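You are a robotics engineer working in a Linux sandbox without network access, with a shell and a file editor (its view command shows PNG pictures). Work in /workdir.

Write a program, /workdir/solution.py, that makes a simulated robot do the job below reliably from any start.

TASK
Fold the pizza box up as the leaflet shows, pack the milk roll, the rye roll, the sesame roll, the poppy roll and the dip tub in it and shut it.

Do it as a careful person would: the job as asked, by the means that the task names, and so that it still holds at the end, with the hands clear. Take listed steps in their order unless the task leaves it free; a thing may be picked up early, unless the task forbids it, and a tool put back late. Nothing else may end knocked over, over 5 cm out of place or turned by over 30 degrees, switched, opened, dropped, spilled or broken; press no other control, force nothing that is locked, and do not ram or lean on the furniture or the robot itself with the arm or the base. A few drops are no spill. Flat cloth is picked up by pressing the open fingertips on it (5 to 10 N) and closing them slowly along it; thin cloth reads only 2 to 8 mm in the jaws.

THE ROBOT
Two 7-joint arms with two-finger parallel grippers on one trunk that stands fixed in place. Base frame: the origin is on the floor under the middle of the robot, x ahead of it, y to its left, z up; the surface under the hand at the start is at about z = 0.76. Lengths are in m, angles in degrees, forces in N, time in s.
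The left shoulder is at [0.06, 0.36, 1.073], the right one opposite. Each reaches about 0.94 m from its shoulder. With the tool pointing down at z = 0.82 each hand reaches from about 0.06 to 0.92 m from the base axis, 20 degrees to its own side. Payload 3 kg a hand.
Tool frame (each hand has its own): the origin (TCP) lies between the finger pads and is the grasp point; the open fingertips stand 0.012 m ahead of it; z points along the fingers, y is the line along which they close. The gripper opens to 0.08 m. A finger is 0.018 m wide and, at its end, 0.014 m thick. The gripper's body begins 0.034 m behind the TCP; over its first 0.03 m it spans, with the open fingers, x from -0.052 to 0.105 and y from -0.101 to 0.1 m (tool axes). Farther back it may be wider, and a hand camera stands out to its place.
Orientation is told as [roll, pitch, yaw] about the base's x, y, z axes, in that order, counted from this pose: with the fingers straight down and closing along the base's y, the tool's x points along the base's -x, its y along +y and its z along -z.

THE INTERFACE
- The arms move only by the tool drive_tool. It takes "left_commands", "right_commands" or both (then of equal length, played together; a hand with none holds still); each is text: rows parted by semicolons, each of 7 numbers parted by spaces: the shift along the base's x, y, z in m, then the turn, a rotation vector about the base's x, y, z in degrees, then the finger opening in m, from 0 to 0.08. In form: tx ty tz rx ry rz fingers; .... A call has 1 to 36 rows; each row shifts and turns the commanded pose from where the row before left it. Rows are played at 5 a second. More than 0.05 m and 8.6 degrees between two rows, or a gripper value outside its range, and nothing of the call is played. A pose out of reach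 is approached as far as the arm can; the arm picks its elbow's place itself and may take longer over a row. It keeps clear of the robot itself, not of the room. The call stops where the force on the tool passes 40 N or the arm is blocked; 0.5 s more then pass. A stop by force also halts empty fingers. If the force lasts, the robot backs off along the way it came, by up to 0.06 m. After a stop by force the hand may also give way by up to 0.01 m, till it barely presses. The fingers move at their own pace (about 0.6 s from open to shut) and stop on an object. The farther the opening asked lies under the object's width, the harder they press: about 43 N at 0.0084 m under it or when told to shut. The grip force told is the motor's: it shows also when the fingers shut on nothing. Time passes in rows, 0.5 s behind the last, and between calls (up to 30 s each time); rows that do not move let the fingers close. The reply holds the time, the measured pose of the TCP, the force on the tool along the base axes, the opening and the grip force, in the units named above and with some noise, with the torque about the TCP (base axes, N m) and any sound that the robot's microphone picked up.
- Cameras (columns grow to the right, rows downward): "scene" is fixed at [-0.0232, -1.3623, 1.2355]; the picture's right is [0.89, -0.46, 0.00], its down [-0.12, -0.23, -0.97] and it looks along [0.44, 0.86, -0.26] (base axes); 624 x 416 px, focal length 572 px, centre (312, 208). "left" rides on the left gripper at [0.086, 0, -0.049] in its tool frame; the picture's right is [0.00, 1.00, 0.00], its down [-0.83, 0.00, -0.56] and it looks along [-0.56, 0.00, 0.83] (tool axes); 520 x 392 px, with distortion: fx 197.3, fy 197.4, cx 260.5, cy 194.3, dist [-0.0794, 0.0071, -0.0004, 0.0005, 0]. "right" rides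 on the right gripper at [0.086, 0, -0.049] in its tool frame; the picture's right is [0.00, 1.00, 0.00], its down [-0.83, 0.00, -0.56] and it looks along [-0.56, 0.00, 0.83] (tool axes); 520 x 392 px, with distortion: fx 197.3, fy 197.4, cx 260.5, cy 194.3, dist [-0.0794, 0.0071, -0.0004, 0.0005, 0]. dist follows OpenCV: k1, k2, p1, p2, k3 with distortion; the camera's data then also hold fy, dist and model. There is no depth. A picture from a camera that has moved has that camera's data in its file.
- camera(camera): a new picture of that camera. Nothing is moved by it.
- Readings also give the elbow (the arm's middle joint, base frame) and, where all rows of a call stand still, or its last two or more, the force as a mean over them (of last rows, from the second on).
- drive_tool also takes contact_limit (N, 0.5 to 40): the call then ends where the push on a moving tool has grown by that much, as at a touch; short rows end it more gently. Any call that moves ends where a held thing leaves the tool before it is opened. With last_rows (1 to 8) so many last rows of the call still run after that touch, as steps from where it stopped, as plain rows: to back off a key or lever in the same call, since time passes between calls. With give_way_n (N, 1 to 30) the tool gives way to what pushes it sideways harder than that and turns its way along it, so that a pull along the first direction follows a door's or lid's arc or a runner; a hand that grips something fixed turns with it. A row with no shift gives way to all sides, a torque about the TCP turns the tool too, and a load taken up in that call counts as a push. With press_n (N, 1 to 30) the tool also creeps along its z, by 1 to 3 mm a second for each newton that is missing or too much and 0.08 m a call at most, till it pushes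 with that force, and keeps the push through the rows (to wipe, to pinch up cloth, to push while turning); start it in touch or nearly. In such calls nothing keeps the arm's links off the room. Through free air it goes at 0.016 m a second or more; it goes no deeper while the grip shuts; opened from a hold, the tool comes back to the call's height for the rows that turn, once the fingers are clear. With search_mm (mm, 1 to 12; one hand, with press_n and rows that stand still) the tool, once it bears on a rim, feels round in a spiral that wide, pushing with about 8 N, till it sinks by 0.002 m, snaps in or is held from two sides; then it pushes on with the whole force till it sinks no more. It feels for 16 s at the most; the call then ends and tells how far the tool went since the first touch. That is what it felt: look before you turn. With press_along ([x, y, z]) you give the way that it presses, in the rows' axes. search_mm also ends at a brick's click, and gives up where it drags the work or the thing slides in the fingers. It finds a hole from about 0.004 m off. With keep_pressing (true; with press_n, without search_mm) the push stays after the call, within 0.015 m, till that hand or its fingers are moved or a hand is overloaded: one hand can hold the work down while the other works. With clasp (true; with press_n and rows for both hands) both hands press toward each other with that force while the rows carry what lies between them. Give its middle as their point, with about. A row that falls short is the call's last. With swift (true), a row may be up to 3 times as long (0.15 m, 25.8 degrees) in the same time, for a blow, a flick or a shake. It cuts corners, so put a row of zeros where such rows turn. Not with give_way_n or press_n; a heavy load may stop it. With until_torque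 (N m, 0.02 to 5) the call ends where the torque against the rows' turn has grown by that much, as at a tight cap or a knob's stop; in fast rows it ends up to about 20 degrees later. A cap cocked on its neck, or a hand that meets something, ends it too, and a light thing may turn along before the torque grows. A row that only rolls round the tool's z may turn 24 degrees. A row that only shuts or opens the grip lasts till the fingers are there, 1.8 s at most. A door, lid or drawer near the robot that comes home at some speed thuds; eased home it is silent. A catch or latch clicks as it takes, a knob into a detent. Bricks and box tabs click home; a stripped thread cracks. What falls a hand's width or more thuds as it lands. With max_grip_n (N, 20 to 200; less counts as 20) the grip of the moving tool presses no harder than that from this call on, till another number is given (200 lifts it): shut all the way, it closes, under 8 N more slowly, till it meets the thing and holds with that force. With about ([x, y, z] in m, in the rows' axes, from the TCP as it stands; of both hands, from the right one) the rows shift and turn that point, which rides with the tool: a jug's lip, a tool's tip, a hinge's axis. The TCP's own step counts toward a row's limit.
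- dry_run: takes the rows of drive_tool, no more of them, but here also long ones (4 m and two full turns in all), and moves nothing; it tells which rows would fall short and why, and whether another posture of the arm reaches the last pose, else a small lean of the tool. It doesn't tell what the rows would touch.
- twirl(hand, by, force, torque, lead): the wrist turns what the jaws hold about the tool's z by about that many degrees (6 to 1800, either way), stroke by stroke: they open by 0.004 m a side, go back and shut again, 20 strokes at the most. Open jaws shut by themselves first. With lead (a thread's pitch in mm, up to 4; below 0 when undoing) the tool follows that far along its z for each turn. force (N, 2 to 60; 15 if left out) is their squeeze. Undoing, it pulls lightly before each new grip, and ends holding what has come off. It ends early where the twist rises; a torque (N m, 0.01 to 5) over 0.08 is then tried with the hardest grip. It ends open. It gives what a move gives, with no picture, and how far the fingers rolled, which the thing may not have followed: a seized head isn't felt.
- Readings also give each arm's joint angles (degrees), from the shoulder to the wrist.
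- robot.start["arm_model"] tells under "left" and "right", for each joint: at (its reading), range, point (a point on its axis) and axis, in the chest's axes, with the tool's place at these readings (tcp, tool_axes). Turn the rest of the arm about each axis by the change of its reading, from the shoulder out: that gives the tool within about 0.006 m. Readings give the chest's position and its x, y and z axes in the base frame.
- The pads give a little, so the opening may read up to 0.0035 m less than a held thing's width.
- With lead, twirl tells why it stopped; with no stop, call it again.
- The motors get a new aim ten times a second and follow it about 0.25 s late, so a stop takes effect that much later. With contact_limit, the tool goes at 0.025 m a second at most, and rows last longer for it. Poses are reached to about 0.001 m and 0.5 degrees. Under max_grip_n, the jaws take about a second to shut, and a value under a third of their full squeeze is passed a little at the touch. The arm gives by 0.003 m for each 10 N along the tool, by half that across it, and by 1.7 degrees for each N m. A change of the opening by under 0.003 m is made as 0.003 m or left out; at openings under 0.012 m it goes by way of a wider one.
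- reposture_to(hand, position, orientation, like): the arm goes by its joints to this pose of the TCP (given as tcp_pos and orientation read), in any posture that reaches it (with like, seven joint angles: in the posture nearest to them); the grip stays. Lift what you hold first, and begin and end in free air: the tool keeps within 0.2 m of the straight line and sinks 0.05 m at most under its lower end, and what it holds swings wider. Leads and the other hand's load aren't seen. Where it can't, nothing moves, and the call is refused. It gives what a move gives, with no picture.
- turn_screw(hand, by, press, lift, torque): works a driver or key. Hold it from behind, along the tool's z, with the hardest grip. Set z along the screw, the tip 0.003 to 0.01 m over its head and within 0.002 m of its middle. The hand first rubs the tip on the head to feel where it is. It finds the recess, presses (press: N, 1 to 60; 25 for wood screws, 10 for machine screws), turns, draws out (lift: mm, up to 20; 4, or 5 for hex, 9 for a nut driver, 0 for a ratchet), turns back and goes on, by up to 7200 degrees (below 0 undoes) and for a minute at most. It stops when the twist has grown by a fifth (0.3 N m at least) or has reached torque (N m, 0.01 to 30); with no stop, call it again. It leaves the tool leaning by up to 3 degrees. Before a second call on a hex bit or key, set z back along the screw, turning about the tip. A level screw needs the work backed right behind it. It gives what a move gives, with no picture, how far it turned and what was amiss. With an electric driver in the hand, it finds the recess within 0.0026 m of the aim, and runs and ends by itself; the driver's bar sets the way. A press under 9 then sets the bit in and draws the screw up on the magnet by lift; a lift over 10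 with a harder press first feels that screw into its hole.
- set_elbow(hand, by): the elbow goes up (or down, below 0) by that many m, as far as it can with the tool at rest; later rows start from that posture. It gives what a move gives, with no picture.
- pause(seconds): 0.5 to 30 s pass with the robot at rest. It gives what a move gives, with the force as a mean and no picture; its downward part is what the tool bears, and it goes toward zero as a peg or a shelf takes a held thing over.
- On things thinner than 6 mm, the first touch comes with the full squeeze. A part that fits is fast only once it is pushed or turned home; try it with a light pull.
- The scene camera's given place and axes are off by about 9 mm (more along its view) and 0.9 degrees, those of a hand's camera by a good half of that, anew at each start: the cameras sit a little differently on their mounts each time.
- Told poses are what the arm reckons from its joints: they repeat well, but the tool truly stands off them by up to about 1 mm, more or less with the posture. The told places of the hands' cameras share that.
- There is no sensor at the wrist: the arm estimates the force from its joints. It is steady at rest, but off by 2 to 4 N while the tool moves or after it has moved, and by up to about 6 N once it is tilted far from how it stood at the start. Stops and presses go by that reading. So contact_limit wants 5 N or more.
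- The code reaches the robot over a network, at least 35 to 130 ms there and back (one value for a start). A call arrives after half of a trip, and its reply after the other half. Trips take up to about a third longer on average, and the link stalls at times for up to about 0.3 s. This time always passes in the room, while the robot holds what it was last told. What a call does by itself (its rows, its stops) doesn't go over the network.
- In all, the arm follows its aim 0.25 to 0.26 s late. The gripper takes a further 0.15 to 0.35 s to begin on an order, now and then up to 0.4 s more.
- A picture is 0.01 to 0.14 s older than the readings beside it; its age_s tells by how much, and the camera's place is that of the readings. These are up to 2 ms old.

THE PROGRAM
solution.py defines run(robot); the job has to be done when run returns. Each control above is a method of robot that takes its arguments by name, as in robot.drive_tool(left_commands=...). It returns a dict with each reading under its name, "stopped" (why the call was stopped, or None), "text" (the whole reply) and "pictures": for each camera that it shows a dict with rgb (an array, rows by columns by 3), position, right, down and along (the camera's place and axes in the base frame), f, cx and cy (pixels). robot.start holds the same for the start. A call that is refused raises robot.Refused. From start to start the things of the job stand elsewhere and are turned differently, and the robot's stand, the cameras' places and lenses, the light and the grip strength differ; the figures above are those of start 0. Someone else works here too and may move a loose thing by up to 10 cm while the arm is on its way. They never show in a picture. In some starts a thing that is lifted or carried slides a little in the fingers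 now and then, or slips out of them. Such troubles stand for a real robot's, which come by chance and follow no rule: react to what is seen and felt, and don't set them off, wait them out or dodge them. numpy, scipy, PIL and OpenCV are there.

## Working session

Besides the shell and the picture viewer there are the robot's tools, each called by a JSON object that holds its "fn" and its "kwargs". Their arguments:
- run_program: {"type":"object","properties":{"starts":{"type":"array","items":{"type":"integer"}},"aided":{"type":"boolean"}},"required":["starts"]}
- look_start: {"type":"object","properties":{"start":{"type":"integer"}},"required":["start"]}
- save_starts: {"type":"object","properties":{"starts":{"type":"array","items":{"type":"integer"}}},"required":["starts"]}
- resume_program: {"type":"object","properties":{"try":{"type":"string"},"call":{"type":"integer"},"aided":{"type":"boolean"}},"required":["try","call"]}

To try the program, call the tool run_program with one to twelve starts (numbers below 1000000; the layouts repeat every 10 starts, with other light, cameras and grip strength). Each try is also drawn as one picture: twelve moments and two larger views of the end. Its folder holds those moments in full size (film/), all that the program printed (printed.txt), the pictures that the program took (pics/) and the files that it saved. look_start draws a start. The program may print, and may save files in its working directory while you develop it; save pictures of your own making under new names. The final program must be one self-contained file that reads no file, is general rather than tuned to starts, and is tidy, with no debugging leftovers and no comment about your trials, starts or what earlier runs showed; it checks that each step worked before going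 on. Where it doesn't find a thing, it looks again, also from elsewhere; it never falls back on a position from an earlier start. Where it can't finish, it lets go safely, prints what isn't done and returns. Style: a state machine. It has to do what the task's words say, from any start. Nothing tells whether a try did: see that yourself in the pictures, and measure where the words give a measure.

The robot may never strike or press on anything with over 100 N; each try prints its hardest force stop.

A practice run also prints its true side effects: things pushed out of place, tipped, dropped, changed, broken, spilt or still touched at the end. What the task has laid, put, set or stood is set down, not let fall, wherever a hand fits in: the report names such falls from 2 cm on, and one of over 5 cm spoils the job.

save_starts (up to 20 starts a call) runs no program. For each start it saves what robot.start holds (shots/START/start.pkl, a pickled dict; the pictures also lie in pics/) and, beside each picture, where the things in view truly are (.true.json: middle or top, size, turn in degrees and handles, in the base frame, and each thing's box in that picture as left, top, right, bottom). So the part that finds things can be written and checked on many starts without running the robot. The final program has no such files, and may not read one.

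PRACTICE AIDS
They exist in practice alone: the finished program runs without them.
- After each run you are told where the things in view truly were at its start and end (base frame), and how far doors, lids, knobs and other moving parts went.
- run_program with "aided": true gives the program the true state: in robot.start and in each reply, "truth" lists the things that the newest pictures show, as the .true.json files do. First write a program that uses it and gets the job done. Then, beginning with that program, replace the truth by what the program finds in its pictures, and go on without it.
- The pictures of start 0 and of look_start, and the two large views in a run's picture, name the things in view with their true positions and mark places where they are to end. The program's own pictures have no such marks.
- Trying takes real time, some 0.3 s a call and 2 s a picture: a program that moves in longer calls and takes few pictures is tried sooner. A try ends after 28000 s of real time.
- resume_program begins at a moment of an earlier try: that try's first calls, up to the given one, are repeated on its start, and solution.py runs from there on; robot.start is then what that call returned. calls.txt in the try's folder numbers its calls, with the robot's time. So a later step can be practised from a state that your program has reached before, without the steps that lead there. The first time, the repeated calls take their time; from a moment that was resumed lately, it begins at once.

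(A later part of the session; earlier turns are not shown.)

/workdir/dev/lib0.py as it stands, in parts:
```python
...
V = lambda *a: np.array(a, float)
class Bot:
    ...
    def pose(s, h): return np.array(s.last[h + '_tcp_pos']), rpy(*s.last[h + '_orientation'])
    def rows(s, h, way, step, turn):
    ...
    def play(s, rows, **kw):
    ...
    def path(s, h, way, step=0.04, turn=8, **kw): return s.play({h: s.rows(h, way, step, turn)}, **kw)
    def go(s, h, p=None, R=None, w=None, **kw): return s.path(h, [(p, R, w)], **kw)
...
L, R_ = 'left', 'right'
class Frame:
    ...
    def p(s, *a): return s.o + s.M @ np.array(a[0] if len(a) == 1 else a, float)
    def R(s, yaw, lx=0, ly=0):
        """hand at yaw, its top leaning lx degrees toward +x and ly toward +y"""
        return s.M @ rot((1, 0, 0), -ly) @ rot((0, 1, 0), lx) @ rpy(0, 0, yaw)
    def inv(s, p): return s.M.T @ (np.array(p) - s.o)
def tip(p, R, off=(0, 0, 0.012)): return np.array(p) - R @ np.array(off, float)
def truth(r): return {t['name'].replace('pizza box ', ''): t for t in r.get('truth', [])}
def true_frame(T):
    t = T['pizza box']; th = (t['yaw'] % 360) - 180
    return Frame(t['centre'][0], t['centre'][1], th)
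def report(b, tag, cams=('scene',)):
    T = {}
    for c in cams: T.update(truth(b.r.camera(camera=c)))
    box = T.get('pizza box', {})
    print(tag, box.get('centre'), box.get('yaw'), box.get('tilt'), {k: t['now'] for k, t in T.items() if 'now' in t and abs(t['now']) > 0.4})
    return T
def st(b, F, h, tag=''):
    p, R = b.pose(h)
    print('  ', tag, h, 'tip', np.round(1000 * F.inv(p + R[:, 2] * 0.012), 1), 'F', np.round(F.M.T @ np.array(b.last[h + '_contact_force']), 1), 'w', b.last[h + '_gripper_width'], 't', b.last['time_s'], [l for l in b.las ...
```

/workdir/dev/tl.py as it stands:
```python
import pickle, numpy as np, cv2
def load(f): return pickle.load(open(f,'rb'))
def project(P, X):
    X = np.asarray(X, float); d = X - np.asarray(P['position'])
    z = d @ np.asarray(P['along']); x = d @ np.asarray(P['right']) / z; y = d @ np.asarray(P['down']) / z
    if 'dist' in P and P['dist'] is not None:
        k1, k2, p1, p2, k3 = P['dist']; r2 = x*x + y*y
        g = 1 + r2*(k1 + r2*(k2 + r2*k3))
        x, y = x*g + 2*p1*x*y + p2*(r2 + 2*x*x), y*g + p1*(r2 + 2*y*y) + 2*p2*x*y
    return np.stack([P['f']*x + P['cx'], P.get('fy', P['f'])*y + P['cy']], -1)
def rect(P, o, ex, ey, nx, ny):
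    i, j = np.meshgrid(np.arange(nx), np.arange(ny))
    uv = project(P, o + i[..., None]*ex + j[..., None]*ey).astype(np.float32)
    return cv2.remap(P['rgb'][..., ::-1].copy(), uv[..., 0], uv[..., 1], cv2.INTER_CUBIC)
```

{"fn": "run_program", "kwargs": {"starts": [7], "aided": true}}

```text
start 7: the program ran to its end; ended at 20 s after 15 calls; force stops 0; side effects: roll box is still touched; roll box front is still touched; picture: runs/008_start7/film.png
truly, at the start (base frame, m): pizza box middle [0.586, -0.151, 0.761], turned -171.0 degrees; milk roll middle [0.487, 0.222, 0.782], turned -90.0 degrees; pizza box inside top [0.586, -0.153, 0.763], turned -171.0 degrees; rye roll middle [0.487, 0.138, 0.781], turned -65.0 degrees; sesame roll middle [0.573, 0.222, 0.781], turned -40.0 degrees; poppy roll middle [0.573, 0.138, 0.781], turned -15.0 degrees; dip tub middle [0.667, 0.129, 0.773], turned -85.0 degrees; pizza box right side middle [0.47, -0.171, 0.761], turned to 0.0 degrees (shut 90.0, open 0.0); pizza box right back ear middle [0.49, -0.291, 0.761], turned to 0.0 degrees (shut 90.0, open 0.0); pizza box back wall middle [0.606, -0.273, 0.761], turned to -0.0 degrees (shut 90.0, open 0.0); bread board middle [0.53, 0.18, 0.764], turned -90.0 degrees; pizza box right front ear middle [0.45, -0.05, 0.761], turned to -0.0 degrees (shut 90.0, open 0.0); pizza box front wall middle [0.566, -0.03, 0.761], turned to -0.0 degrees (shut 90.0, open 0.0); pizza box left side middle [0.703, -0.132, 0.761], turned to 0.0 degrees (shut 90.0, open 0.0); pizza box wall top middle [0.561, 0.0, 0.761], turned to -0.0 degrees (shut 90.0, open 0.0); pizza box left back ear middle [0.723, -0.253, 0.761], turned to 0.0 degrees (shut 90.0, open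 0.0)
truly, at the end (base frame, m): pizza box middle [0.589, -0.153, 0.761], turned -170.0 degrees; milk roll middle [0.487, 0.222, 0.782], turned -90.0 degrees; pizza box inside top [0.589, -0.155, 0.763], turned -170.0 degrees; rye roll middle [0.487, 0.138, 0.781], turned -65.0 degrees; sesame roll middle [0.573, 0.222, 0.781], turned -40.0 degrees; poppy roll middle [0.573, 0.138, 0.781], turned -15.0 degrees; dip tub middle [0.667, 0.129, 0.773], turned -85.0 degrees; pizza box front wall middle [0.568, -0.032, 0.761], turned to -0.0 degrees (shut 90.0, open 0.0); pizza box right back ear middle [0.493, -0.294, 0.762], turned to 0.0 degrees (shut 90.0, open 0.0); pizza box wall top middle [0.563, -0.002, 0.761], turned to 0.3 degrees (shut 90.0, open 0.0); pizza box right side middle [0.473, -0.173, 0.762], turned to 0.9 degrees (shut 90.0, open 0.0); pizza box left front ear middle [0.685, -0.013, 0.762], turned to 0.0 degrees (shut 90.0, open 0.0); pizza box inner wall middle [0.558, 0.027, 0.762], turned to 0.0 degrees (shut 90.0, open 0.0); pizza box left side middle [0.706, -0.133, 0.761], turned to 0.0 degrees (shut 90.0, open 0.0); pizza box back wall middle [0.61, -0.275, 0.761], turned to 0.0 degrees (shut 90.0, open 0.0); pizza box right front ear middle [0.452, -0.052, 0.762], turned to 0.0 degrees (shut 90.0, open 0.0)
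truly, parts that move: pizza box right side turns from 90 (shut) to 0 (open) degrees: 0 at the start, 0 to 0.9 on the way, 0.9 at the end; pizza box right back ear turns from 90 (shut) to 0 (open) degrees: 0 at the start, 0 to 0 on the way, 0 at the end; pizza box back wall turns from 90 (shut) to 0 (open) degrees: -0 at the start, -0 to -0 on the way, 0 at the end; pizza box right front ear turns from 90 (shut) to 0 (open) degrees: -0 at the start, -0 to -0 on the way, 0 at the end; pizza box front wall turns from 90 (shut) to 0 (open) degrees: -0 at the start, -0 to -0 on the way, -0 at the end; pizza box left side turns from 90 (shut) to 0 (open) degrees: 0 at the start, 0 to 0 on the way, 0 at the end; pizza box wall top turns from 90 (shut) to 0 (open) degrees: -0 at the start, -0 to 0.3 on the way, 0.3 at the end; pizza box left back ear turns from 90 (shut) to 0 (open) degrees: 0 at the start, 0 to 0 on the way, 0 at the end
    left tip [30.6 85.7 11.4] F [-0.3 -0.4  0.8] w 0.0799 t 4.2 []
    right tip [-112.1  -79.8   11.1] F [ 0.1  0.3 -0.7] w 0.0799 t 4.2 []
STOPPED stopped in row 13 (left hand): the force on the tool changed by as much as was asked; the commanded pose now l
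   touch left tip [30.3 85.5  3.6] F [-0.9  0.3  1.8] w 0.0799 t 7.5 []
   press left tip [31.5 84.2  3.1] F [-7.7  9.7 29.4] w 0.0799 t 9.2 []
   down right tip [-112.4  -80.1    2.6] F [ 0.4 -0.3  2.1] w 0.0799 t 10.6 []
   edge right tip [-107.1  -79.9    2.2] F [-2.1  1.9  2.4] w 0.0799 t 11.4 []
   edge right tip [-105.3  -79.6    2.4] F [-3.8  0.9  2.4] w 0.0799 t 12.2 []
   edge right tip [-102.9  -79.6    2.2] F [-3.8  1.5  3.1] w 0.0799 t 12.9 []
   edge right tip [-102.5  -79.8    2.1] F [-5.9  0.3  2.9] w 0.0799 t 13.7 []
edge [0.588, -0.153, 0.761] -171.0 0 {}
   15 right tip [-99. -80.  14.] F [-0.6  1.2 -2.1] w 0.0799 t 15.4 []
15 [0.589, -0.153, 0.761] -170.0 0 {'right side': 0.9}
   45 right tip [-86.2 -79.9  36.4] F [-1.3  0.8 -2. ] w 0.0799 t 18.1 []
45 [0.589, -0.153, 0.761] -170.0 0 {'right side': 0.9}
released [0.589, -0.153, 0.761] -170.0 0 {'right side': 0.9}
```

```bash
cd /workdir/dev && cat > e3.py <<'EOF'

def run(robot):
    b = Bot(robot)
    F = Frame(0.586, -0.151, 9.3)
    RL = F.R(0); RR = F.R(90, lx=-2.5); Y = -0.08
    sg = np.sign(F.M[:, 0] @ RR[:, 1])
    PAD = (0, -0.04 * sg, 0.012)
    b.play({L: b.rows(L, [(F.p(0.03, 0.085, 0.15), RL, 0.08), (tip(F.p(0.03, 0.085, 0.012), RL), RL, None)], 0.04, 8),
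            R_: b.rows(R_, [(F.p(-0.11, Y, 0.2), RR, 0.08), (tip(F.p(-0.152, Y, 0.01), RR, PAD), RR, None)], 0.04, 8)})
    b.go(L, tip(F.p(0.03, 0.085, -0.005), RL), contact_limit=6, step=0.001); st(b, F, L, 'touch')
    r = b.play({L: [[0] * 6 + [b.w[L]]] * 6}, press_n=28, keep_pressing=True); st(b, F, L, 'press')
    b.go(R_, tip(F.p(-0.152, Y, -0.0003), RR, PAD), RR, step=0.004); st(b, F, R_, 'down')
    for x in (-0.144, -0.141, -0.138):
        b.go(R_, tip(F.p(x, Y, 0.0), RR, PAD), RR); st(b, F, R_, 'edge')
    report(b, 'edge', ('right',))
    for k in range(1, 10):
        b.go(R_, tip(F.p(-0.138 + k * 0.0005, Y, k * 0.001), RR, PAD), RR); st(b, F, R_, 'lift')
        report(b, k, ('right',))
EOF
cat lib0.py e3.py > ../solution.py
```

```text
(no output)
```

{"fn": "run_program", "kwargs": {"starts": [7], "aided": true}}

```text
start 7: the program ran to its end; ended at 21 s after 26 calls; force stops 0; side effects: roll box is still touched; roll box front is still touched; roll box right side is still touched; picture: runs/009_start7/film.png
truly, at the start (base frame, m): pizza box middle [0.586, -0.151, 0.761], turned -171.0 degrees; milk roll middle [0.487, 0.222, 0.782], turned -90.0 degrees; pizza box inside top [0.586, -0.153, 0.763], turned -171.0 degrees; rye roll middle [0.487, 0.138, 0.781], turned -65.0 degrees; sesame roll middle [0.573, 0.222, 0.781], turned -40.0 degrees; poppy roll middle [0.573, 0.138, 0.781], turned -15.0 degrees; dip tub middle [0.667, 0.129, 0.773], turned -85.0 degrees; pizza box right side middle [0.47, -0.171, 0.761], turned to 0.0 degrees (shut 90.0, open 0.0); pizza box right back ear middle [0.49, -0.291, 0.761], turned to 0.0 degrees (shut 90.0, open 0.0); pizza box back wall middle [0.606, -0.273, 0.761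], turned to -0.0 degrees (shut 90.0, open 0.0); bread board middle [0.53, 0.18, 0.764], turned -90.0 degrees; pizza box right front ear middle [0.45, -0.05, 0.761], turned to -0.0 degrees (shut 90.0, open 0.0); pizza box front wall middle [0.566, -0.03, 0.761], turned to -0.0 degrees (shut 90.0, open 0.0); pizza box left side middle [0.703, -0.132, 0.761], turned to 0.0 degrees (shut 90.0, open 0.0); pizza box wall top middle [0.561, 0.0, 0.761], turned to -0.0 degrees (shut 90.0, open 0.0); pizza box left back ear middle [0.723, -0.253, 0.761], turned to 0.0 degrees (shut 90.0, open 0.0)
truly, at the end (base frame, m): pizza box middle [0.591, -0.153, 0.761], turned -170.0 degrees; milk roll middle [0.487, 0.222, 0.782], turned -90.0 degrees; pizza box inside top [0.592, -0.155, 0.763], turned -170.0 degrees; rye roll middle [0.487, 0.138, 0.781], turned -65.0 degrees; sesame roll middle [0.573, 0.222, 0.781], turned -40.0 degrees; poppy roll middle [0.573, 0.138, 0.781], turned -15.0 degrees; dip tub middle [0.667, 0.129, 0.773], turned -85.0 degrees; pizza box right back ear middle [0.497, -0.294, 0.764], turned to 0.0 degrees (shut 90.0, open 0.0); pizza box front wall middle [0.57, -0.032, 0.761], turned to -0.0 degrees (shut 90.0, open 0.0); pizza box wall top middle [0.564, -0.002, 0.761], turned to 0.3 degrees (shut 90.0, open 0.0); pizza box right side middle [0.475, -0.174, 0.764], turned to 5.9 degrees (shut 90.0, open 0.0); pizza box left front ear middle [0.686, -0.012, 0.762], turned to 0.0 degrees (shut 90.0, open 0.0); pizza box inner wall middle [0.559, 0.027, 0.762], turned to 0.0 degrees (shut 90.0, open 0.0); pizza box back wall middle [0.613, -0.274, 0.762], turned to 0.0 degrees (shut 90.0, open 0.0); pizza box left side middle [0.708, -0.132, 0.761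], turned to 0.0 degrees (shut 90.0, open 0.0); pizza box right front ear middle [0.454, -0.053, 0.764], turned to 0.0 degrees (shut 90.0, open 0.0)
truly, parts that move: pizza box right side turns from 90 (shut) to 0 (open) degrees: 0 at the start, 0 to 5.9 on the way, 5.9 at the end; pizza box right back ear turns from 90 (shut) to 0 (open) degrees: 0 at the start, 0 to 0 on the way, 0 at the end; pizza box back wall turns from 90 (shut) to 0 (open) degrees: -0 at the start, -0 to -0 on the way, 0 at the end; pizza box right front ear turns from 90 (shut) to 0 (open) degrees: -0 at the start, -0 to -0 on the way, 0 at the end; pizza box front wall turns from 90 (shut) to 0 (open) degrees: -0 at the start, -0 to -0 on the way, -0 at the end; pizza box left side turns from 90 (shut) to 0 (open) degrees: 0 at the start, 0 to 0 on the way, 0 at the end; pizza box wall top turns from 90 (shut) to 0 (open) degrees: -0 at the start, -0 to 0.3 on the way, 0.3 at the end; pizza box left back ear turns from 90 (shut) to 0 (open) degrees: 0 at the start, 0 to 0 on the way, 0 at the end
STOPPED stopped in row 13 (left hand): the force on the tool changed by as much as was asked; the commanded pose now l
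   touch left tip [30.3 85.5  3.6] F [-0.9  0.3  1.8] w 0.0799 t 7.5 []
   press left tip [31.5 84.2  3.1] F [-7.7  9.7 29.4] w 0.0799 t 9.2 []
   down right tip [-112.3  -80.1    2.4] F [-0.7  0.4  2.8] w 0.0799 t 10.4 []
   edge right tip [-103.9  -79.8    2.3] F [-1.3  0.7  2.4] w 0.0799 t 11.2 []
   edge right tip [-102.4  -79.8    2.3] F [-4.8  0.7  3.2] w 0.0799 t 12.0 []
   edge right tip [-101.4  -80.5    1.8] F [-8.5 -0.9  4.1] w 0.0799 t 12.8 []
edge [0.589, -0.153, 0.761] -170.0 0 {}
   lift right tip [-101.3  -80.6    1.9] F [-8.7 -1.1  2.2] w 0.0799 t 13.7 []
1 [0.589, -0.153, 0.761] -170.0 0 {}
   lift right tip [-100.5  -81.     2.2] F [-7.3 -1.8  0.2] w 0.0799 t 14.6 []
2 [0.59, -0.153, 0.761] -170.0 0 {}
   lift right tip [-100.1  -81.     2.9] F [-8.8 -2.3 -0.9] w 0.0799 t 15.4 []
3 [0.59, -0.153, 0.761] -170.0 0 {'right side': 0.9}
   lift right tip [-99.7 -81.1   3.4] F [-8.1 -2.7 -1.3] w 0.0799 t 16.3 []
4 [0.59, -0.153, 0.761] -170.0 0 {'right side': 1.4}
   lift right tip [-99.  -81.7   4.9] F [-7.4 -2.5 -2.4] w 0.0799 t 17.2 []
5 [0.59, -0.153, 0.761] -170.0 0 {'right side': 3.0}
   lift right tip [-98.9 -81.8   5.1] F [-7.6 -2.2 -2.6] w 0.0799 t 18.1 []
6 [0.59, -0.153, 0.761] -170.0 0 {'right side': 3.1}
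   lift right tip [-98.6 -81.3   5.9] F [-8.1 -3.7 -2.8] w 0.0799 t 19.0 []
7 [0.591, -0.153, 0.761] -170.0 0 {'right side': 4.2}
   lift right tip [-98.8 -81.4   6.9] F [-8.  -4.  -3.5] w 0.0799 t 19.9 []
8 [0.591, -0.153, 0.761] -170.0 0 {'right side': 5.1}
   lift right tip [-97.8 -81.8   7.4] F [-9.1 -3.8 -3.3] w 0.0799 t 20.8 []
9 [0.591, -0.153, 0.761] -170.0 0 {'right side': 5.9}
```

```bash
cd /workdir/dev && cat > e3.py <<'EOF'

def run(robot):
    b = Bot(robot)
    F = Frame(0.586, -0.151, 9.3)
    RL = F.R(0); RR = F.R(90, lx=-2.5); Y = -0.08
    sg = np.sign(F.M[:, 0] @ RR[:, 1])
    PAD = (0, -0.04 * sg, 0.012)
    b.play({L: b.rows(L, [(F.p(0.03, 0.085, 0.15), RL, 0.08), (tip(F.p(0.03, 0.085, 0.012), RL), RL, None)], 0.04, 8),
            R_: b.rows(R_, [(F.p(-0.11, Y, 0.2), RR, 0.08), (tip(F.p(-0.152, Y, 0.01), RR, PAD), RR, None)], 0.04, 8)})
    b.go(L, tip(F.p(0.03, 0.085, -0.005), RL), contact_limit=6, step=0.001); st(b, F, L, 'touch')
    r = b.play({L: [[0] * 6 + [b.w[L]]] * 6}, press_n=28, keep_pressing=True); st(b, F, L, 'press')
    b.go(R_, tip(F.p(-0.152, Y, -0.0003), RR, PAD), RR, step=0.004); st(b, F, R_, 'down')
    b.go(R_, tip(F.p(-0.138, Y, 0.0), RR, PAD), RR, step=0.004); st(b, F, R_, 'edge')
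    H = -0.0915 + 0.004
    def P(x, z): return (tip(F.p(x, Y, z), RR, PAD), RR, None)
    def arc(a, r): return P(H - r * np.cos(np.radians(a)), 0.0 + r * np.sin(np.radians(a)))
    b.path(R_, [P(-0.138 + k * 0.0005, k * 0.0015) for k in range(1, 9)]); st(b, F, R_, 'lift')
    report(b, 'lift', ('right',))
    b.path(R_, [arc(a, 0.050) for a in range(16, 31, 3)]); st(b, F, R_, '30'); report(b, '30', ('right',))
    b.path(R_, [P(H - 0.06, 0.02), P(H - 0.06, 0.002)]); report(b, 'rel', ('right',))
    b.path(R_, [P(H - 0.053, 0.002)]+[P(H - 0.053*np.cos(np.radians(a)), max(0.002, 0.053*np.sin(np.radians(a))-0.008)) for a in range(10, 61, 5)]); st(b, F, R_, '60'); report(b, '60', ('right',))
    b.path(R_, [P(H - 0.06, 0.02)]); report(b, 'rel', ('right',))
    for top in (90, 110, 130):
        b.path(R_, [P(H - 0.053*np.cos(np.radians(a)) - 0.0015, max(0.002, 0.053*np.sin(np.radians(a))-0.010)) for a in range(40, 91, 10)] + [arc(a, 0.043) for a in range(95, top + 1, 5)])
        st(b, F, R_, top); report(b, top, ('right',))
        b.path(R_, [P(H - 0.01, 0.043), P(H - 0.05, 0.03)], step=0.01); report(b, 'rel', ('right',))
        robot.pause(seconds=5); report(b, 'rel+5', ('right',))
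    robot.pause(seconds=30); report(b, 'rel+35', ('right','scene'))
EOF
cat lib0.py e3.py > ../solution.py
```

```text
(no output)
```

{"fn": "run_program", "kwargs": {"starts": [7], "aided": true}}

```text
start 7: the program ran to its end; ended at 84 s after 36 calls; force stops 0; side effects: roll box is still touched; roll box front is still touched; picture: runs/010_start7/film.png
truly, at the start (base frame, m): pizza box middle [0.586, -0.151, 0.761], turned -171.0 degrees; milk roll middle [0.487, 0.222, 0.782], turned -90.0 degrees; pizza box inside top [0.586, -0.153, 0.763], turned -171.0 degrees; rye roll middle [0.487, 0.138, 0.781], turned -65.0 degrees; sesame roll middle [0.573, 0.222, 0.781], turned -40.0 degrees; poppy roll middle [0.573, 0.138, 0.781], turned -15.0 degrees; dip tub middle [0.667, 0.129, 0.773], turned -85.0 degrees; pizza box right side middle [0.47, -0.171, 0.761], turned to 0.0 degrees (shut 90.0, open 0.0); pizza box right back ear middle [0.49, -0.291, 0.761], turned to 0.0 degrees (shut 90.0, open 0.0); pizza box back wall middle [0.606, -0.273, 0.761], turned to -0.0 degrees (shut 90.0, open 0.0); bread board middle [0.53, 0.18, 0.764], turned -90.0 degrees; pizza box right front ear middle [0.45, -0.05, 0.761], turned to -0.0 degrees (shut 90.0, open 0.0); pizza box front wall middle [0.566, -0.03, 0.761], turned to -0.0 degrees (shut 90.0, open 0.0); pizza box left side middle [0.703, -0.132, 0.761], turned to 0.0 degrees (shut 90.0, open 0.0); pizza box wall top middle [0.561, 0.0, 0.761], turned to -0.0 degrees (shut 90.0, open 0.0); pizza box left back ear middle [0.723, -0.253, 0.761], turned to 0.0 degrees (shut 90.0, open 0.0)
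truly, at the end (base frame, m): pizza box middle [0.591, -0.153, 0.761], turned -170.0 degrees; milk roll middle [0.487, 0.222, 0.782], turned -90.0 degrees; pizza box inside top [0.592, -0.155, 0.763], turned -170.0 degrees; rye roll middle [0.487, 0.138, 0.781], turned -65.0 degrees; sesame roll middle [0.573, 0.222, 0.781], turned -40.0 degrees; poppy roll middle [0.573, 0.138, 0.781], turned -15.0 degrees; dip tub middle [0.667, 0.129, 0.773], turned -85.0 degrees; pizza box front wall middle [0.57, -0.032, 0.761], turned to -0.0 degrees (shut 90.0, open 0.0); pizza box right back ear middle [0.497, -0.294, 0.762], turned to 0.0 degrees (shut 90.0, open 0.0); pizza box wall top middle [0.564, -0.002, 0.761], turned to 0.4 degrees (shut 90.0, open 0.0); pizza box right side middle [0.475, -0.174, 0.762], turned to 0.1 degrees (shut 90.0, open 0.0); pizza box left front ear middle [0.686, -0.012, 0.762], turned to 0.0 degrees (shut 90.0, open 0.0); pizza box inner wall middle [0.559, 0.027, 0.762], turned to -0.0 degrees (shut 90.0, open 0.0); pizza box back wall middle [0.613, -0.274, 0.761], turned to 0.0 degrees (shut 90.0, open 0.0); pizza box left side middle [0.708, -0.132, 0.761], turned to 0.0 degrees (shut 90.0, open 0.0); pizza box right front ear middle [0.454, -0.053, 0.762], turned to 0.0 degrees (shut 90.0, open 0.0)
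truly, parts that move: pizza box right side turns from 90 (shut) to 0 (open) degrees: 0 at the start, 0 to 0.1 on the way, 0.1 at the end; pizza box right back ear turns from 90 (shut) to 0 (open) degrees: 0 at the start, 0 to 0 on the way, 0 at the end; pizza box back wall turns from 90 (shut) to 0 (open) degrees: -0 at the start, -0 to -0 on the way, 0 at the end; pizza box right front ear turns from 90 (shut) to 0 (open) degrees: -0 at the start, -0 to -0 on the way, 0 at the end; pizza box front wall turns from 90 (shut) to 0 (open) degrees: -0 at the start, -0 to -0 on the way, -0 at the end; pizza box left side turns from 90 (shut) to 0 (open) degrees: 0 at the start, 0 to 0 on the way, 0 at the end; pizza box wall top turns from 90 (shut) to 0 (open) degrees: -0 at the start, -0 to 0.4 on the way, 0.4 at the end; pizza box left back ear turns from 90 (shut) to 0 (open) degrees: 0 at the start, 0 to 0 on the way, 0 at the end
STOPPED stopped in row 14 (left hand): the force on the tool changed by as much as was asked; the commanded pose now l
   touch left tip [30.1 85.3  3.6] F [-1.4  0.5  1.7] w 0.0799 t 7.5 []
   press left tip [30.9 84.   3.1] F [-8.   8.6 27.5] w 0.0799 t 9.3 []
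   down right tip [-112.5  -79.8    2.5] F [-0.9 -0.6  3.4] w 0.0799 t 10.5 []
   edge right tip [-101.8  -79.9    2. ] F [-10.3   0.2   5. ] w 0.0799 t 11.9 []
   lift right tip [-93.8 -79.3  14. ] F [-1.4  0.3 -2.6] w 0.0799 t 14.1 []
lift [0.591, -0.153, 0.761] -170.0 0 {}
   30 right tip [-92.1 -79.4  25.9] F [-1.1  0.3 -1.8] w 0.0799 t 15.8 []
30 [0.591, -0.153, 0.761] -170.0 0 {}
rel [0.591, -0.153, 0.761] -170.0 0 {}
   60 right tip [-74.4 -79.5  40.1] F [-2.5  0.1 -1. ] w 0.0799 t 19.9 []
60 [0.591, -0.153, 0.761] -170.0 0 {}
rel [0.591, -0.153, 0.761] -170.0 0 {}
   90 right tip [-49.3 -79.6  44.9] F [-0.6  0.9 -0.2] w 0.0799 t 22.7 []
90 [0.591, -0.153, 0.761] -170.0 0 {}
rel [0.591, -0.153, 0.761] -170.0 0 {}
rel+5 [0.591, -0.153, 0.761] -170.0 0 {}
   110 right tip [-33.1 -79.2  41.8] F [-1.9 -0.7 -1. ] w 0.0799 t 33.0 []
110 [0.591, -0.153, 0.761] -170.0 0 {}
rel [0.591, -0.153, 0.761] -170.0 0 {}
rel+5 [0.591, -0.153, 0.761] -170.0 0 {}
   130 right tip [-19.3 -79.3  34.1] F [-1.1  1.4 -0.1] w 0.0799 t 44.4 []
130 [0.591, -0.153, 0.761] -170.0 0 {}
rel [0.591, -0.153, 0.761] -170.0 0 {}
rel+5 [0.591, -0.153, 0.761] -170.0 0 {}
rel+35 [0.591, -0.153, 0.761] -170.0 0 {}
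```

```bash
cd /workdir/dev && cat > e3.py <<'EOF'

def run(robot):
    b = Bot(robot)
    F = Frame(0.586, -0.151, 9.3)
    RL = F.R(0); RR = F.R(90, lx=-2.5); Y = -0.08
    sg = np.sign(F.M[:, 0] @ RR[:, 1])
    PAD = (0, -0.04 * sg, 0.012)
    b.last = robot.pause(seconds=0.5)
    b.w[R_] = 0.08
    b.cmd[R_] = (tip(F.p(-0.138 + 9 * 0.0005, Y, 0.009), RR, PAD), RR)
    def P(x, z): return (tip(F.p(x, Y, z), RR, PAD), RR, None)
    def rep(tag):
        p, R = b.pose(R_); T = truth(robot.camera(camera='right'))
        print(tag, 'pad', np.round(1000 * F.inv(p + R @ PAD), 1)[[0, 2]], 'lean %.1f' % np.degrees(-(F.M.T @ R)[0, 2]), 'F', np.round(F.M.T @ np.array(b.last['right_contact_force']), 1), T['right side']['now'], np.round(1000 * F.inv(T['right side']['pivot']), 0)[[0, 2]])
    rep('start')
    H = -0.0865
    def arc(a, r): return P(H - r * np.cos(np.radians(a)), 0.003 + r * np.sin(np.radians(a)))
    for a in range(9, 31, 3):
        b.path(R_, [arc(a, 0.0475)], step=0.001); rep(a)
    b.path(R_, [P(H - 0.06, 0.025)], step=0.002); rep('rel')
    b.path(R_, [P(H - 0.06, 0.001)], step=0.005)
    b.path(R_, [P(H - 0.050, 0.001)], step=0.002); rep('again')
    for a in range(15, 61, 15):
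        b.path(R_, [P(H - 0.050*np.cos(np.radians(c)), max(0.001, 0.053*np.sin(np.radians(c))-0.006)) for c in range(a - 12, a + 1, 3)]); rep(a)
    b.path(R_, [P(H - 0.06, 0.02)], step=0.005); rep('rel')
    b.path(R_, [P(H - 0.06, 0.012)], step=0.005)
    for top in (90, 110, 130):
        b.path(R_, [P(H - 0.053*np.cos(np.radians(a)) - 0.0015, max(0.002, 0.053*np.sin(np.radians(a))-0.010)) for a in range(25, 91, 5)] + [arc(a, 0.041) for a in range(95, top + 1, 5)])
        rep(top)
        b.path(R_, [P(H - 0.01, 0.043), P(H - 0.05, 0.03)], step=0.01); rep('rel')
        robot.pause(seconds=5); rep('rel+5')
    robot.pause(seconds=30); rep('rel+35')
EOF
cat lib0.py e3.py > ../solution.py
```

```text
(no output)
```

{"fn": "resume_program", "kwargs": {"try": "runs/009_start7", "call": 25, "aided": true}}

```text
start 7: the program ran to its end; ended at 116 s after 54 calls; force stops 0; side effects: roll box is still touched; roll box front is still touched; picture: runs/011_start7/film.png
truly, at the start (base frame, m): pizza box middle [0.586, -0.151, 0.761], turned -171.0 degrees; milk roll middle [0.487, 0.222, 0.782], turned -90.0 degrees; pizza box inside top [0.586, -0.153, 0.763], turned -171.0 degrees; rye roll middle [0.487, 0.138, 0.781], turned -65.0 degrees; sesame roll middle [0.573, 0.222, 0.781], turned -40.0 degrees; poppy roll middle [0.573, 0.138, 0.781], turned -15.0 degrees; dip tub middle [0.667, 0.129, 0.773], turned -85.0 degrees; pizza box right side middle [0.47, -0.171, 0.761], turned to 0.0 degrees (shut 90.0, open 0.0); pizza box right back ear middle [0.49, -0.291, 0.761], turned to 0.0 degrees (shut 90.0, open 0.0); pizza box back wall middle [0.606, -0.273, 0.761], turned to -0.0 degrees (shut 90.0, open 0.0); bread board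 middle [0.53, 0.18, 0.764], turned -90.0 degrees; pizza box right front ear middle [0.45, -0.05, 0.761], turned to -0.0 degrees (shut 90.0, open 0.0); pizza box front wall middle [0.566, -0.03, 0.761], turned to -0.0 degrees (shut 90.0, open 0.0); pizza box left side middle [0.703, -0.132, 0.761], turned to 0.0 degrees (shut 90.0, open 0.0); pizza box wall top middle [0.561, 0.0, 0.761], turned to -0.0 degrees (shut 90.0, open 0.0); pizza box left back ear middle [0.723, -0.253, 0.761], turned to 0.0 degrees (shut 90.0, open 0.0)
truly, at the end (base frame, m): pizza box middle [0.592, -0.153, 0.761], turned -170.0 degrees; milk roll middle [0.487, 0.222, 0.782], turned -90.0 degrees; pizza box inside top [0.592, -0.155, 0.763], turned -170.0 degrees; rye roll middle [0.487, 0.138, 0.781], turned -65.0 degrees; sesame roll middle [0.573, 0.222, 0.781], turned -40.0 degrees; poppy roll middle [0.573, 0.138, 0.781], turned -15.0 degrees; dip tub middle [0.667, 0.129, 0.773], turned -85.0 degrees; pizza box front wall middle [0.57, -0.032, 0.761], turned to -0.1 degrees (shut 90.0, open 0.0); pizza box right back ear middle [0.497, -0.295, 0.762], turned to 0.0 degrees (shut 90.0, open 0.0); pizza box wall top middle [0.565, -0.003, 0.761], turned to 0.4 degrees (shut 90.0, open 0.0); pizza box right side middle [0.475, -0.174, 0.762], turned to 0.4 degrees (shut 90.0, open 0.0); pizza box left front ear middle [0.686, -0.012, 0.762], turned to 0.0 degrees (shut 90.0, open 0.0); pizza box inner wall middle [0.559, 0.026, 0.762], turned to 0.0 degrees (shut 90.0, open 0.0); pizza box back wall middle [0.613, -0.275, 0.761], turned to 0.0 degrees (shut 90.0, open 0.0); pizza box left side middle [0.708, -0.133, 0.762], turned to 0.0 degrees (shut 90.0, open 0.0); pizza box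 right front ear middle [0.454, -0.053, 0.762], turned to 0.0 degrees (shut 90.0, open 0.0)
truly, parts that move: pizza box right side turns from 90 (shut) to 0 (open) degrees: 0 at the start, 0 to 9.9 on the way, 0.4 at the end; pizza box right back ear turns from 90 (shut) to 0 (open) degrees: 0 at the start, 0 to 0 on the way, 0 at the end; pizza box back wall turns from 90 (shut) to 0 (open) degrees: -0 at the start, -0 to -0 on the way, 0 at the end; pizza box right front ear turns from 90 (shut) to 0 (open) degrees: -0 at the start, -0 to -0 on the way, 0 at the end; pizza box front wall turns from 90 (shut) to 0 (open) degrees: -0 at the start, -0.1 to -0 on the way, -0.1 at the end; pizza box left side turns from 90 (shut) to 0 (open) degrees: 0 at the start, 0 to 0 on the way, 0 at the end; pizza box wall top turns from 90 (shut) to 0 (open) degrees: -0 at the start, -0 to 0.4 on the way, 0.4 at the end; pizza box left back ear turns from 90 (shut) to 0 (open) degrees: 0 at the start, 0 to 0 on the way, 0 at the end
start pad [-137.7    6.4] lean -1.9 F [-8.8 -3.7 -3.3] 5.9 [-87.   2.]
9 pad [-137.7    7.8] lean -1.9 F [-8.6 -4.2 -3.5] 7.5 [-87.   2.]
12 pad [-137.2   10.5] lean -2.0 F [-7.4 -1.9 -3.6] 9.9 [-87.   2.]
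15 pad [-132.6   15.3] lean -2.4 F [-1.8 -0.9 -1.6] -0.0 [-86.   1.]
18 pad [-132.2   17.4] lean -2.4 F [-1.1  0.1 -2. ] -0.0 [-86.   1.]
21 pad [-131.8   19.4] lean -2.4 F [-1.  -0.2 -2.3] 0.0 [-86.   1.]
24 pad [-130.3   22.2] lean -2.4 F [-1.9 -0.6 -1.2] 0.0 [-86.   1.]
27 pad [-129.5   24.5] lean -2.4 F [-0.8 -0.7 -1.7] 0.0 [-86.   1.]
30 pad [-128.4   27.1] lean -2.4 F [-1.1  0.1 -1.8] 0.0 [-86.   1.]
rel pad [-147.6   24.7] lean -2.4 F [1.2 0.5 0.5] 0.0 [-86.   1.]
again pad [-138.3    0.7] lean -2.3 F [-2.2 -0.5  0.7] 0.0 [-86.   1.]
15 pad [-137.9    5.9] lean -2.2 F [-4.3  0.8 -4.2] 5.1 [-86.   1.]
30 pad [-131.2   20. ] lean -2.4 F [-1.1 -0.  -2.7] 0.5 [-86.   1.]
45 pad [-123.    31.6] lean -2.4 F [-1.   0.1 -1.7] 0.5 [-86.   1.]
60 pad [-113.    39.5] lean -2.4 F [-0.2  0.2 -1.9] 0.5 [-86.   1.]
rel pad [-147.6   19.7] lean -2.4 F [ 1.2  0.9 -0.4] 0.5 [-86.   1.]
90 pad [-89.2  43. ] lean -2.3 F [-2.2  1.  -0.4] 0.5 [-86.   1.]
rel pad [-137.6   29.9] lean -2.5 F [ 0.5 -1.   0.6] 0.5 [-86.   1.]
rel+5 pad [-137.6   29.9] lean -2.5 F [ 0.5 -1.   0.6] 0.4 [-86.   1.]
110 pad [-73.7  40.8] lean -2.3 F [-0.6  0.6 -0.4] 0.4 [-86.   1.]
rel pad [-136.9   30. ] lean -2.5 F [ 1.6 -0.4 -0.5] 0.4 [-86.   1.]
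rel+5 pad [-136.9   30. ] lean -2.5 F [ 1.6 -0.4 -0.5] 0.4 [-86.   1.]
130 pad [-60.6  34.2] lean -2.4 F [-1.7  0.1  0.9] 0.4 [-86.   1.]
rel pad [-136.9   29.5] lean -2.5 F [ 0.9  1.5 -0.2] 0.4 [-87.   1.]
rel+5 pad [-136.9   29.5] lean -2.5 F [ 0.9  1.5 -0.2] 0.4 [-87.   1.]
rel+35 pad [-136.9   29.5] lean -2.5 F [ 0.9  1.5 -0.2] 0.4 [-87.   1.]
```

```bash
cd /workdir; python3 -c "
import sys; sys.path.insert(0,'dev')
from tl import *
out=[]
for i in (0,1,2,3,4,5,6,7,8,9):
    acc=None
    s=0.003
    ims=[]
    for k in (i,i+10):
      d=load(f'shots/{k}/start.pkl')
      for c in ('right','left'):
        P=d['pictures'][c]
        o=np.array([1.15,0.55,0.76]); ex=np.array([0,-s,0]); ey=np.array([-s,0,0])
        I,J=np.meshgrid(np.arange(520),np.arange(300)); X=o+I[...,None]*ex+J[...,None]*ey
        uv=project(P,X); dd=X-P['position']; cosang=(dd@P['along'])/np.linalg.norm(dd,axis=-1)
        ok=(uv[...,0]>2)&(uv[...,0]<517)&(uv[...,1]>2)&(uv[...,1]<330)&(cosang>0.4)
        ims.append((rect(P,o,ex,ey,520,300),np.where(ok,1/np.linalg.norm(dd,axis=-1)*(uv[...,1]<250)+0.01,0)))
    W=np.stack([w for _,w in ims]); A=np.stack([a for a,_ in ims]); k=W.argmax(0)
    im=np.take_along_axis(A,k[None,...,None],0)[0]*(W.max(0)>0)[...,None]; im=np.ascontiguousarray(im.astype(np.uint8))
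    for x in (0.3,0.4,0.5,0.6,0.7,0.8,0.9,1.0):
        r=int((1.15-x)/s); cv2.line(im,(0,r),(519,r),(255,255,0) if x==0.5 else (120,90,0),1); cv2.putText(im,str(x),(0,r),0,0.4,(0,0,255))
    for y in (-0.8,-0.6,-0.4,-0.2,0,0.2,0.4):
        r=int((0.55-y)/s); cv2.line(im,(r,0),(r,299),(255,255,0) if y==0 else (120,90,0),1); cv2.putText(im,str(y),(r,295),0,0.4,(0,0,255))
    cv2.putText(im,str(i),(480,30),0,1,(0,0,255),2)
    out.append(im)
out+=[out[0]*0]*2
cv2.imwrite('tmp/a.png',np.vstack([np.hstack(out[k:k+3]) for k in (0,3,6,9)]))
" && echo ok
```

```text
ok
```

View /workdir/tmp/a.png

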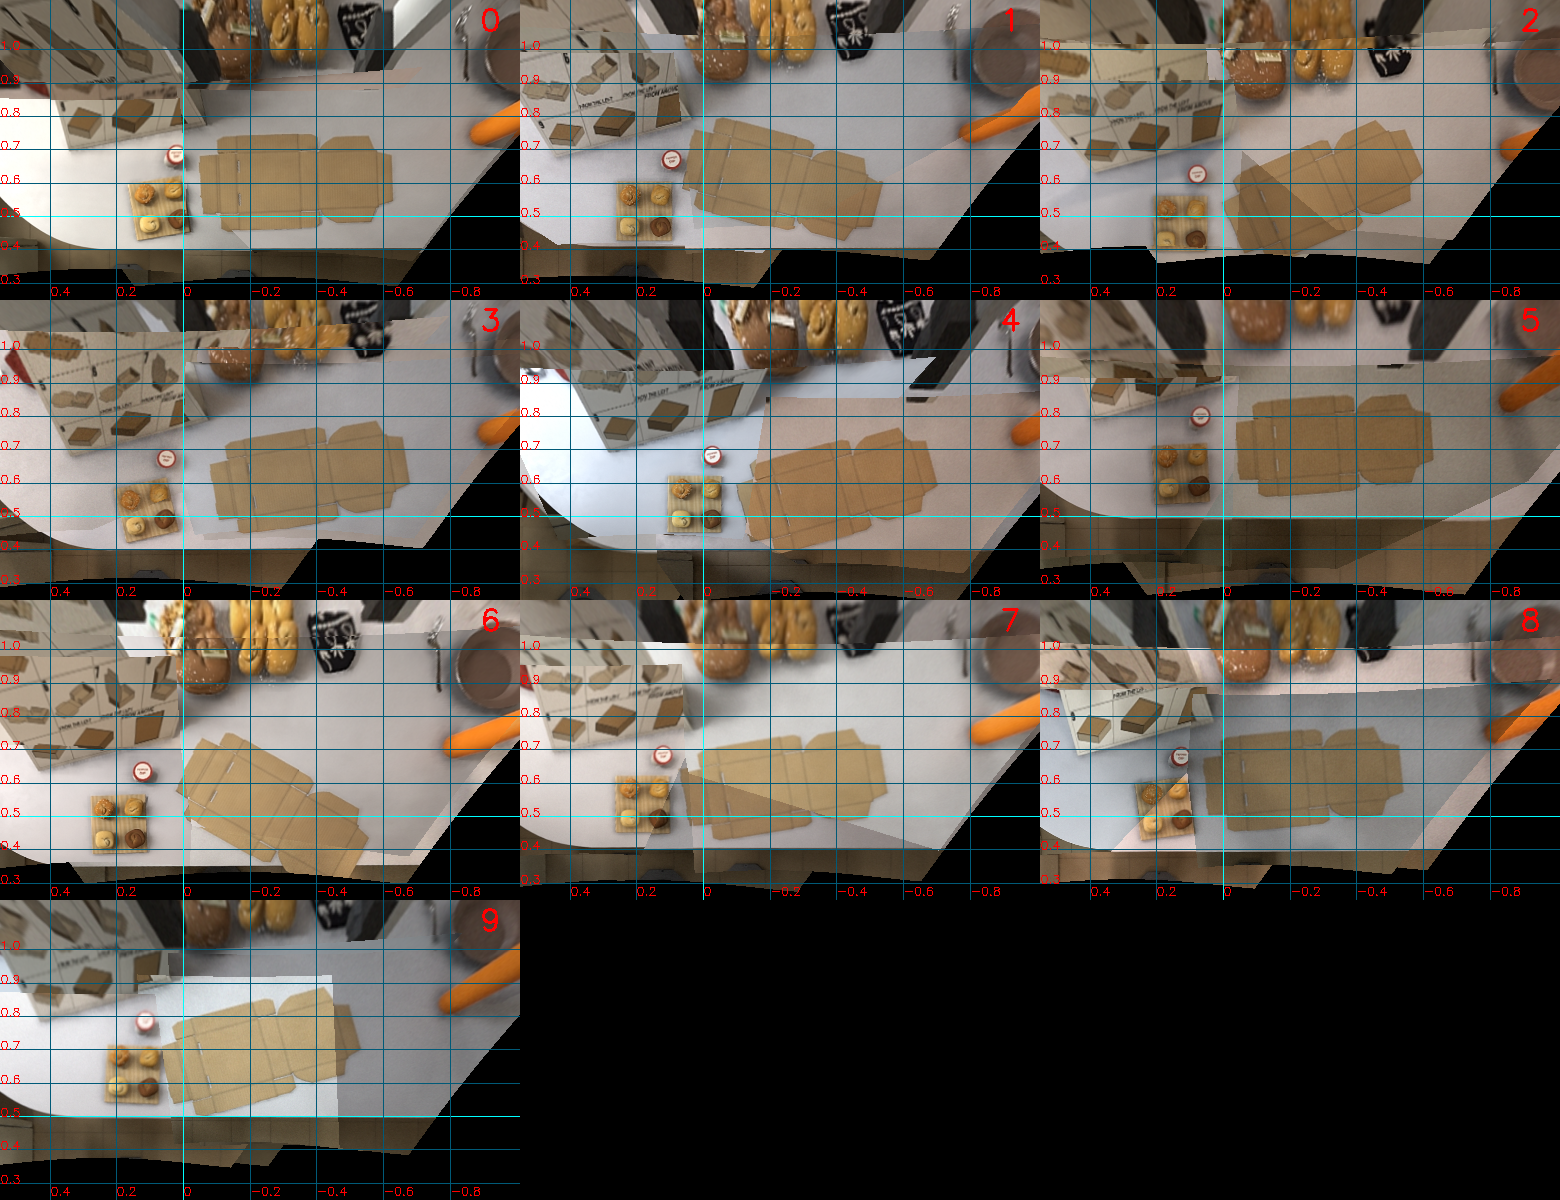

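```bash
cd /workdir/dev
cat > e4.py <<'EOF'

def run(robot):
    b = Bot(robot)
    F = Frame(0.586, -0.151, 9.3)
    RL = F.R(0)
    b.play({L: b.rows(L, [(F.p(0.0, 0.03, 0.15), RL, 0.08), (tip(F.p(0.0, 0.03, 0.012), RL), RL, None)], 0.04, 8),
            R_: b.rows(R_, [(V(0.40, -0.35, 1.0), None, 0.0)], 0.04, 8)})
    b.go(L, tip(F.p(0.0, 0.03, 0.0), RL), step=0.004); st(b, F, L, 'touch')
    F = Frame(0.51, -0.16, 0); RL = F.R(0)
    b.go(L, tip(F.p(0.0, 0.03, 0.0), RL), RL, step=0.01, turn=2); st(b, F, L, 'dragged')
    T = report(b, 'dragged', ('right',))
    b.path(L, [(tip(F.p(0.0, 0.03, 0.015), RL), RL, None), (tip(F.p(0.03, 0.085, 0.012), RL), RL, None)])
    b.go(L, tip(F.p(0.03, 0.085, -0.003), RL), step=0.004); st(b, F, L, 'hold')
    T = report(b, 'held', ('right',))
    F = true_frame(T); print(T['right side'])
    RR = F.R(0, lx=-25); Y = -0.075; H = -0.0915
    def P(x, z, R=RR, up=0.008): return (tip(F.p(x, Y, z), R, (-0.009, 0, 0.012 - up)), R, None)
    def arc(a): return P(H - 0.053 * np.cos(np.radians(a)), 0.053 * np.sin(np.radians(a)), F.R(0, lx=-25 * max(0, 1 - a / 80)))
    def rep(tag):
        T = truth(robot.camera(camera='right'))
        print(tag, 'F', np.round(F.M.T @ np.array(b.last['right_contact_force']), 1), T['right side']['now'], np.round(1000 * F.inv(T['right side']['pivot']), 0)[[0, 2]], T['pizza box']['tilt'])
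    b.path(R_, [P(-0.18, 0.05), P(-0.17, -0.005)]); b.path(R_, [P(-0.149, -0.005)]); rep('ready')
    for top in (10, 20, 30, 45, 60, 90):
        b.path(R_, [arc(a) for a in np.linspace(0, top, 10)]); rep(top)
        b.path(R_, [arc(a) for a in np.linspace(top, 0, 10)] + [P(-0.149, -0.005)]); rep('rel')
    RV = F.R(0)
    def over(a): return P(H - 0.043 * np.cos(np.radians(a)) - 0.0015, 0.0015 + 0.043 * np.sin(np.radians(a)), RV, 0)
    for top in (110, 125, 140):
        b.path(R_, [arc(a) for a in np.linspace(0, 80, 10)] + [over(a) for a in np.linspace(90, top, 8)]); rep(top)
        b.path(R_, [over(a) for a in np.linspace(top, 90, 5)] + [arc(a) for a in np.linspace(80, 0, 6)]); rep('rel')
        robot.pause(seconds=5); rep('rel+5')
    robot.pause(seconds=30); rep('rel+35')
EOF
cat lib0.py e4.py > ../solution.py
```

```text
(no output)
```

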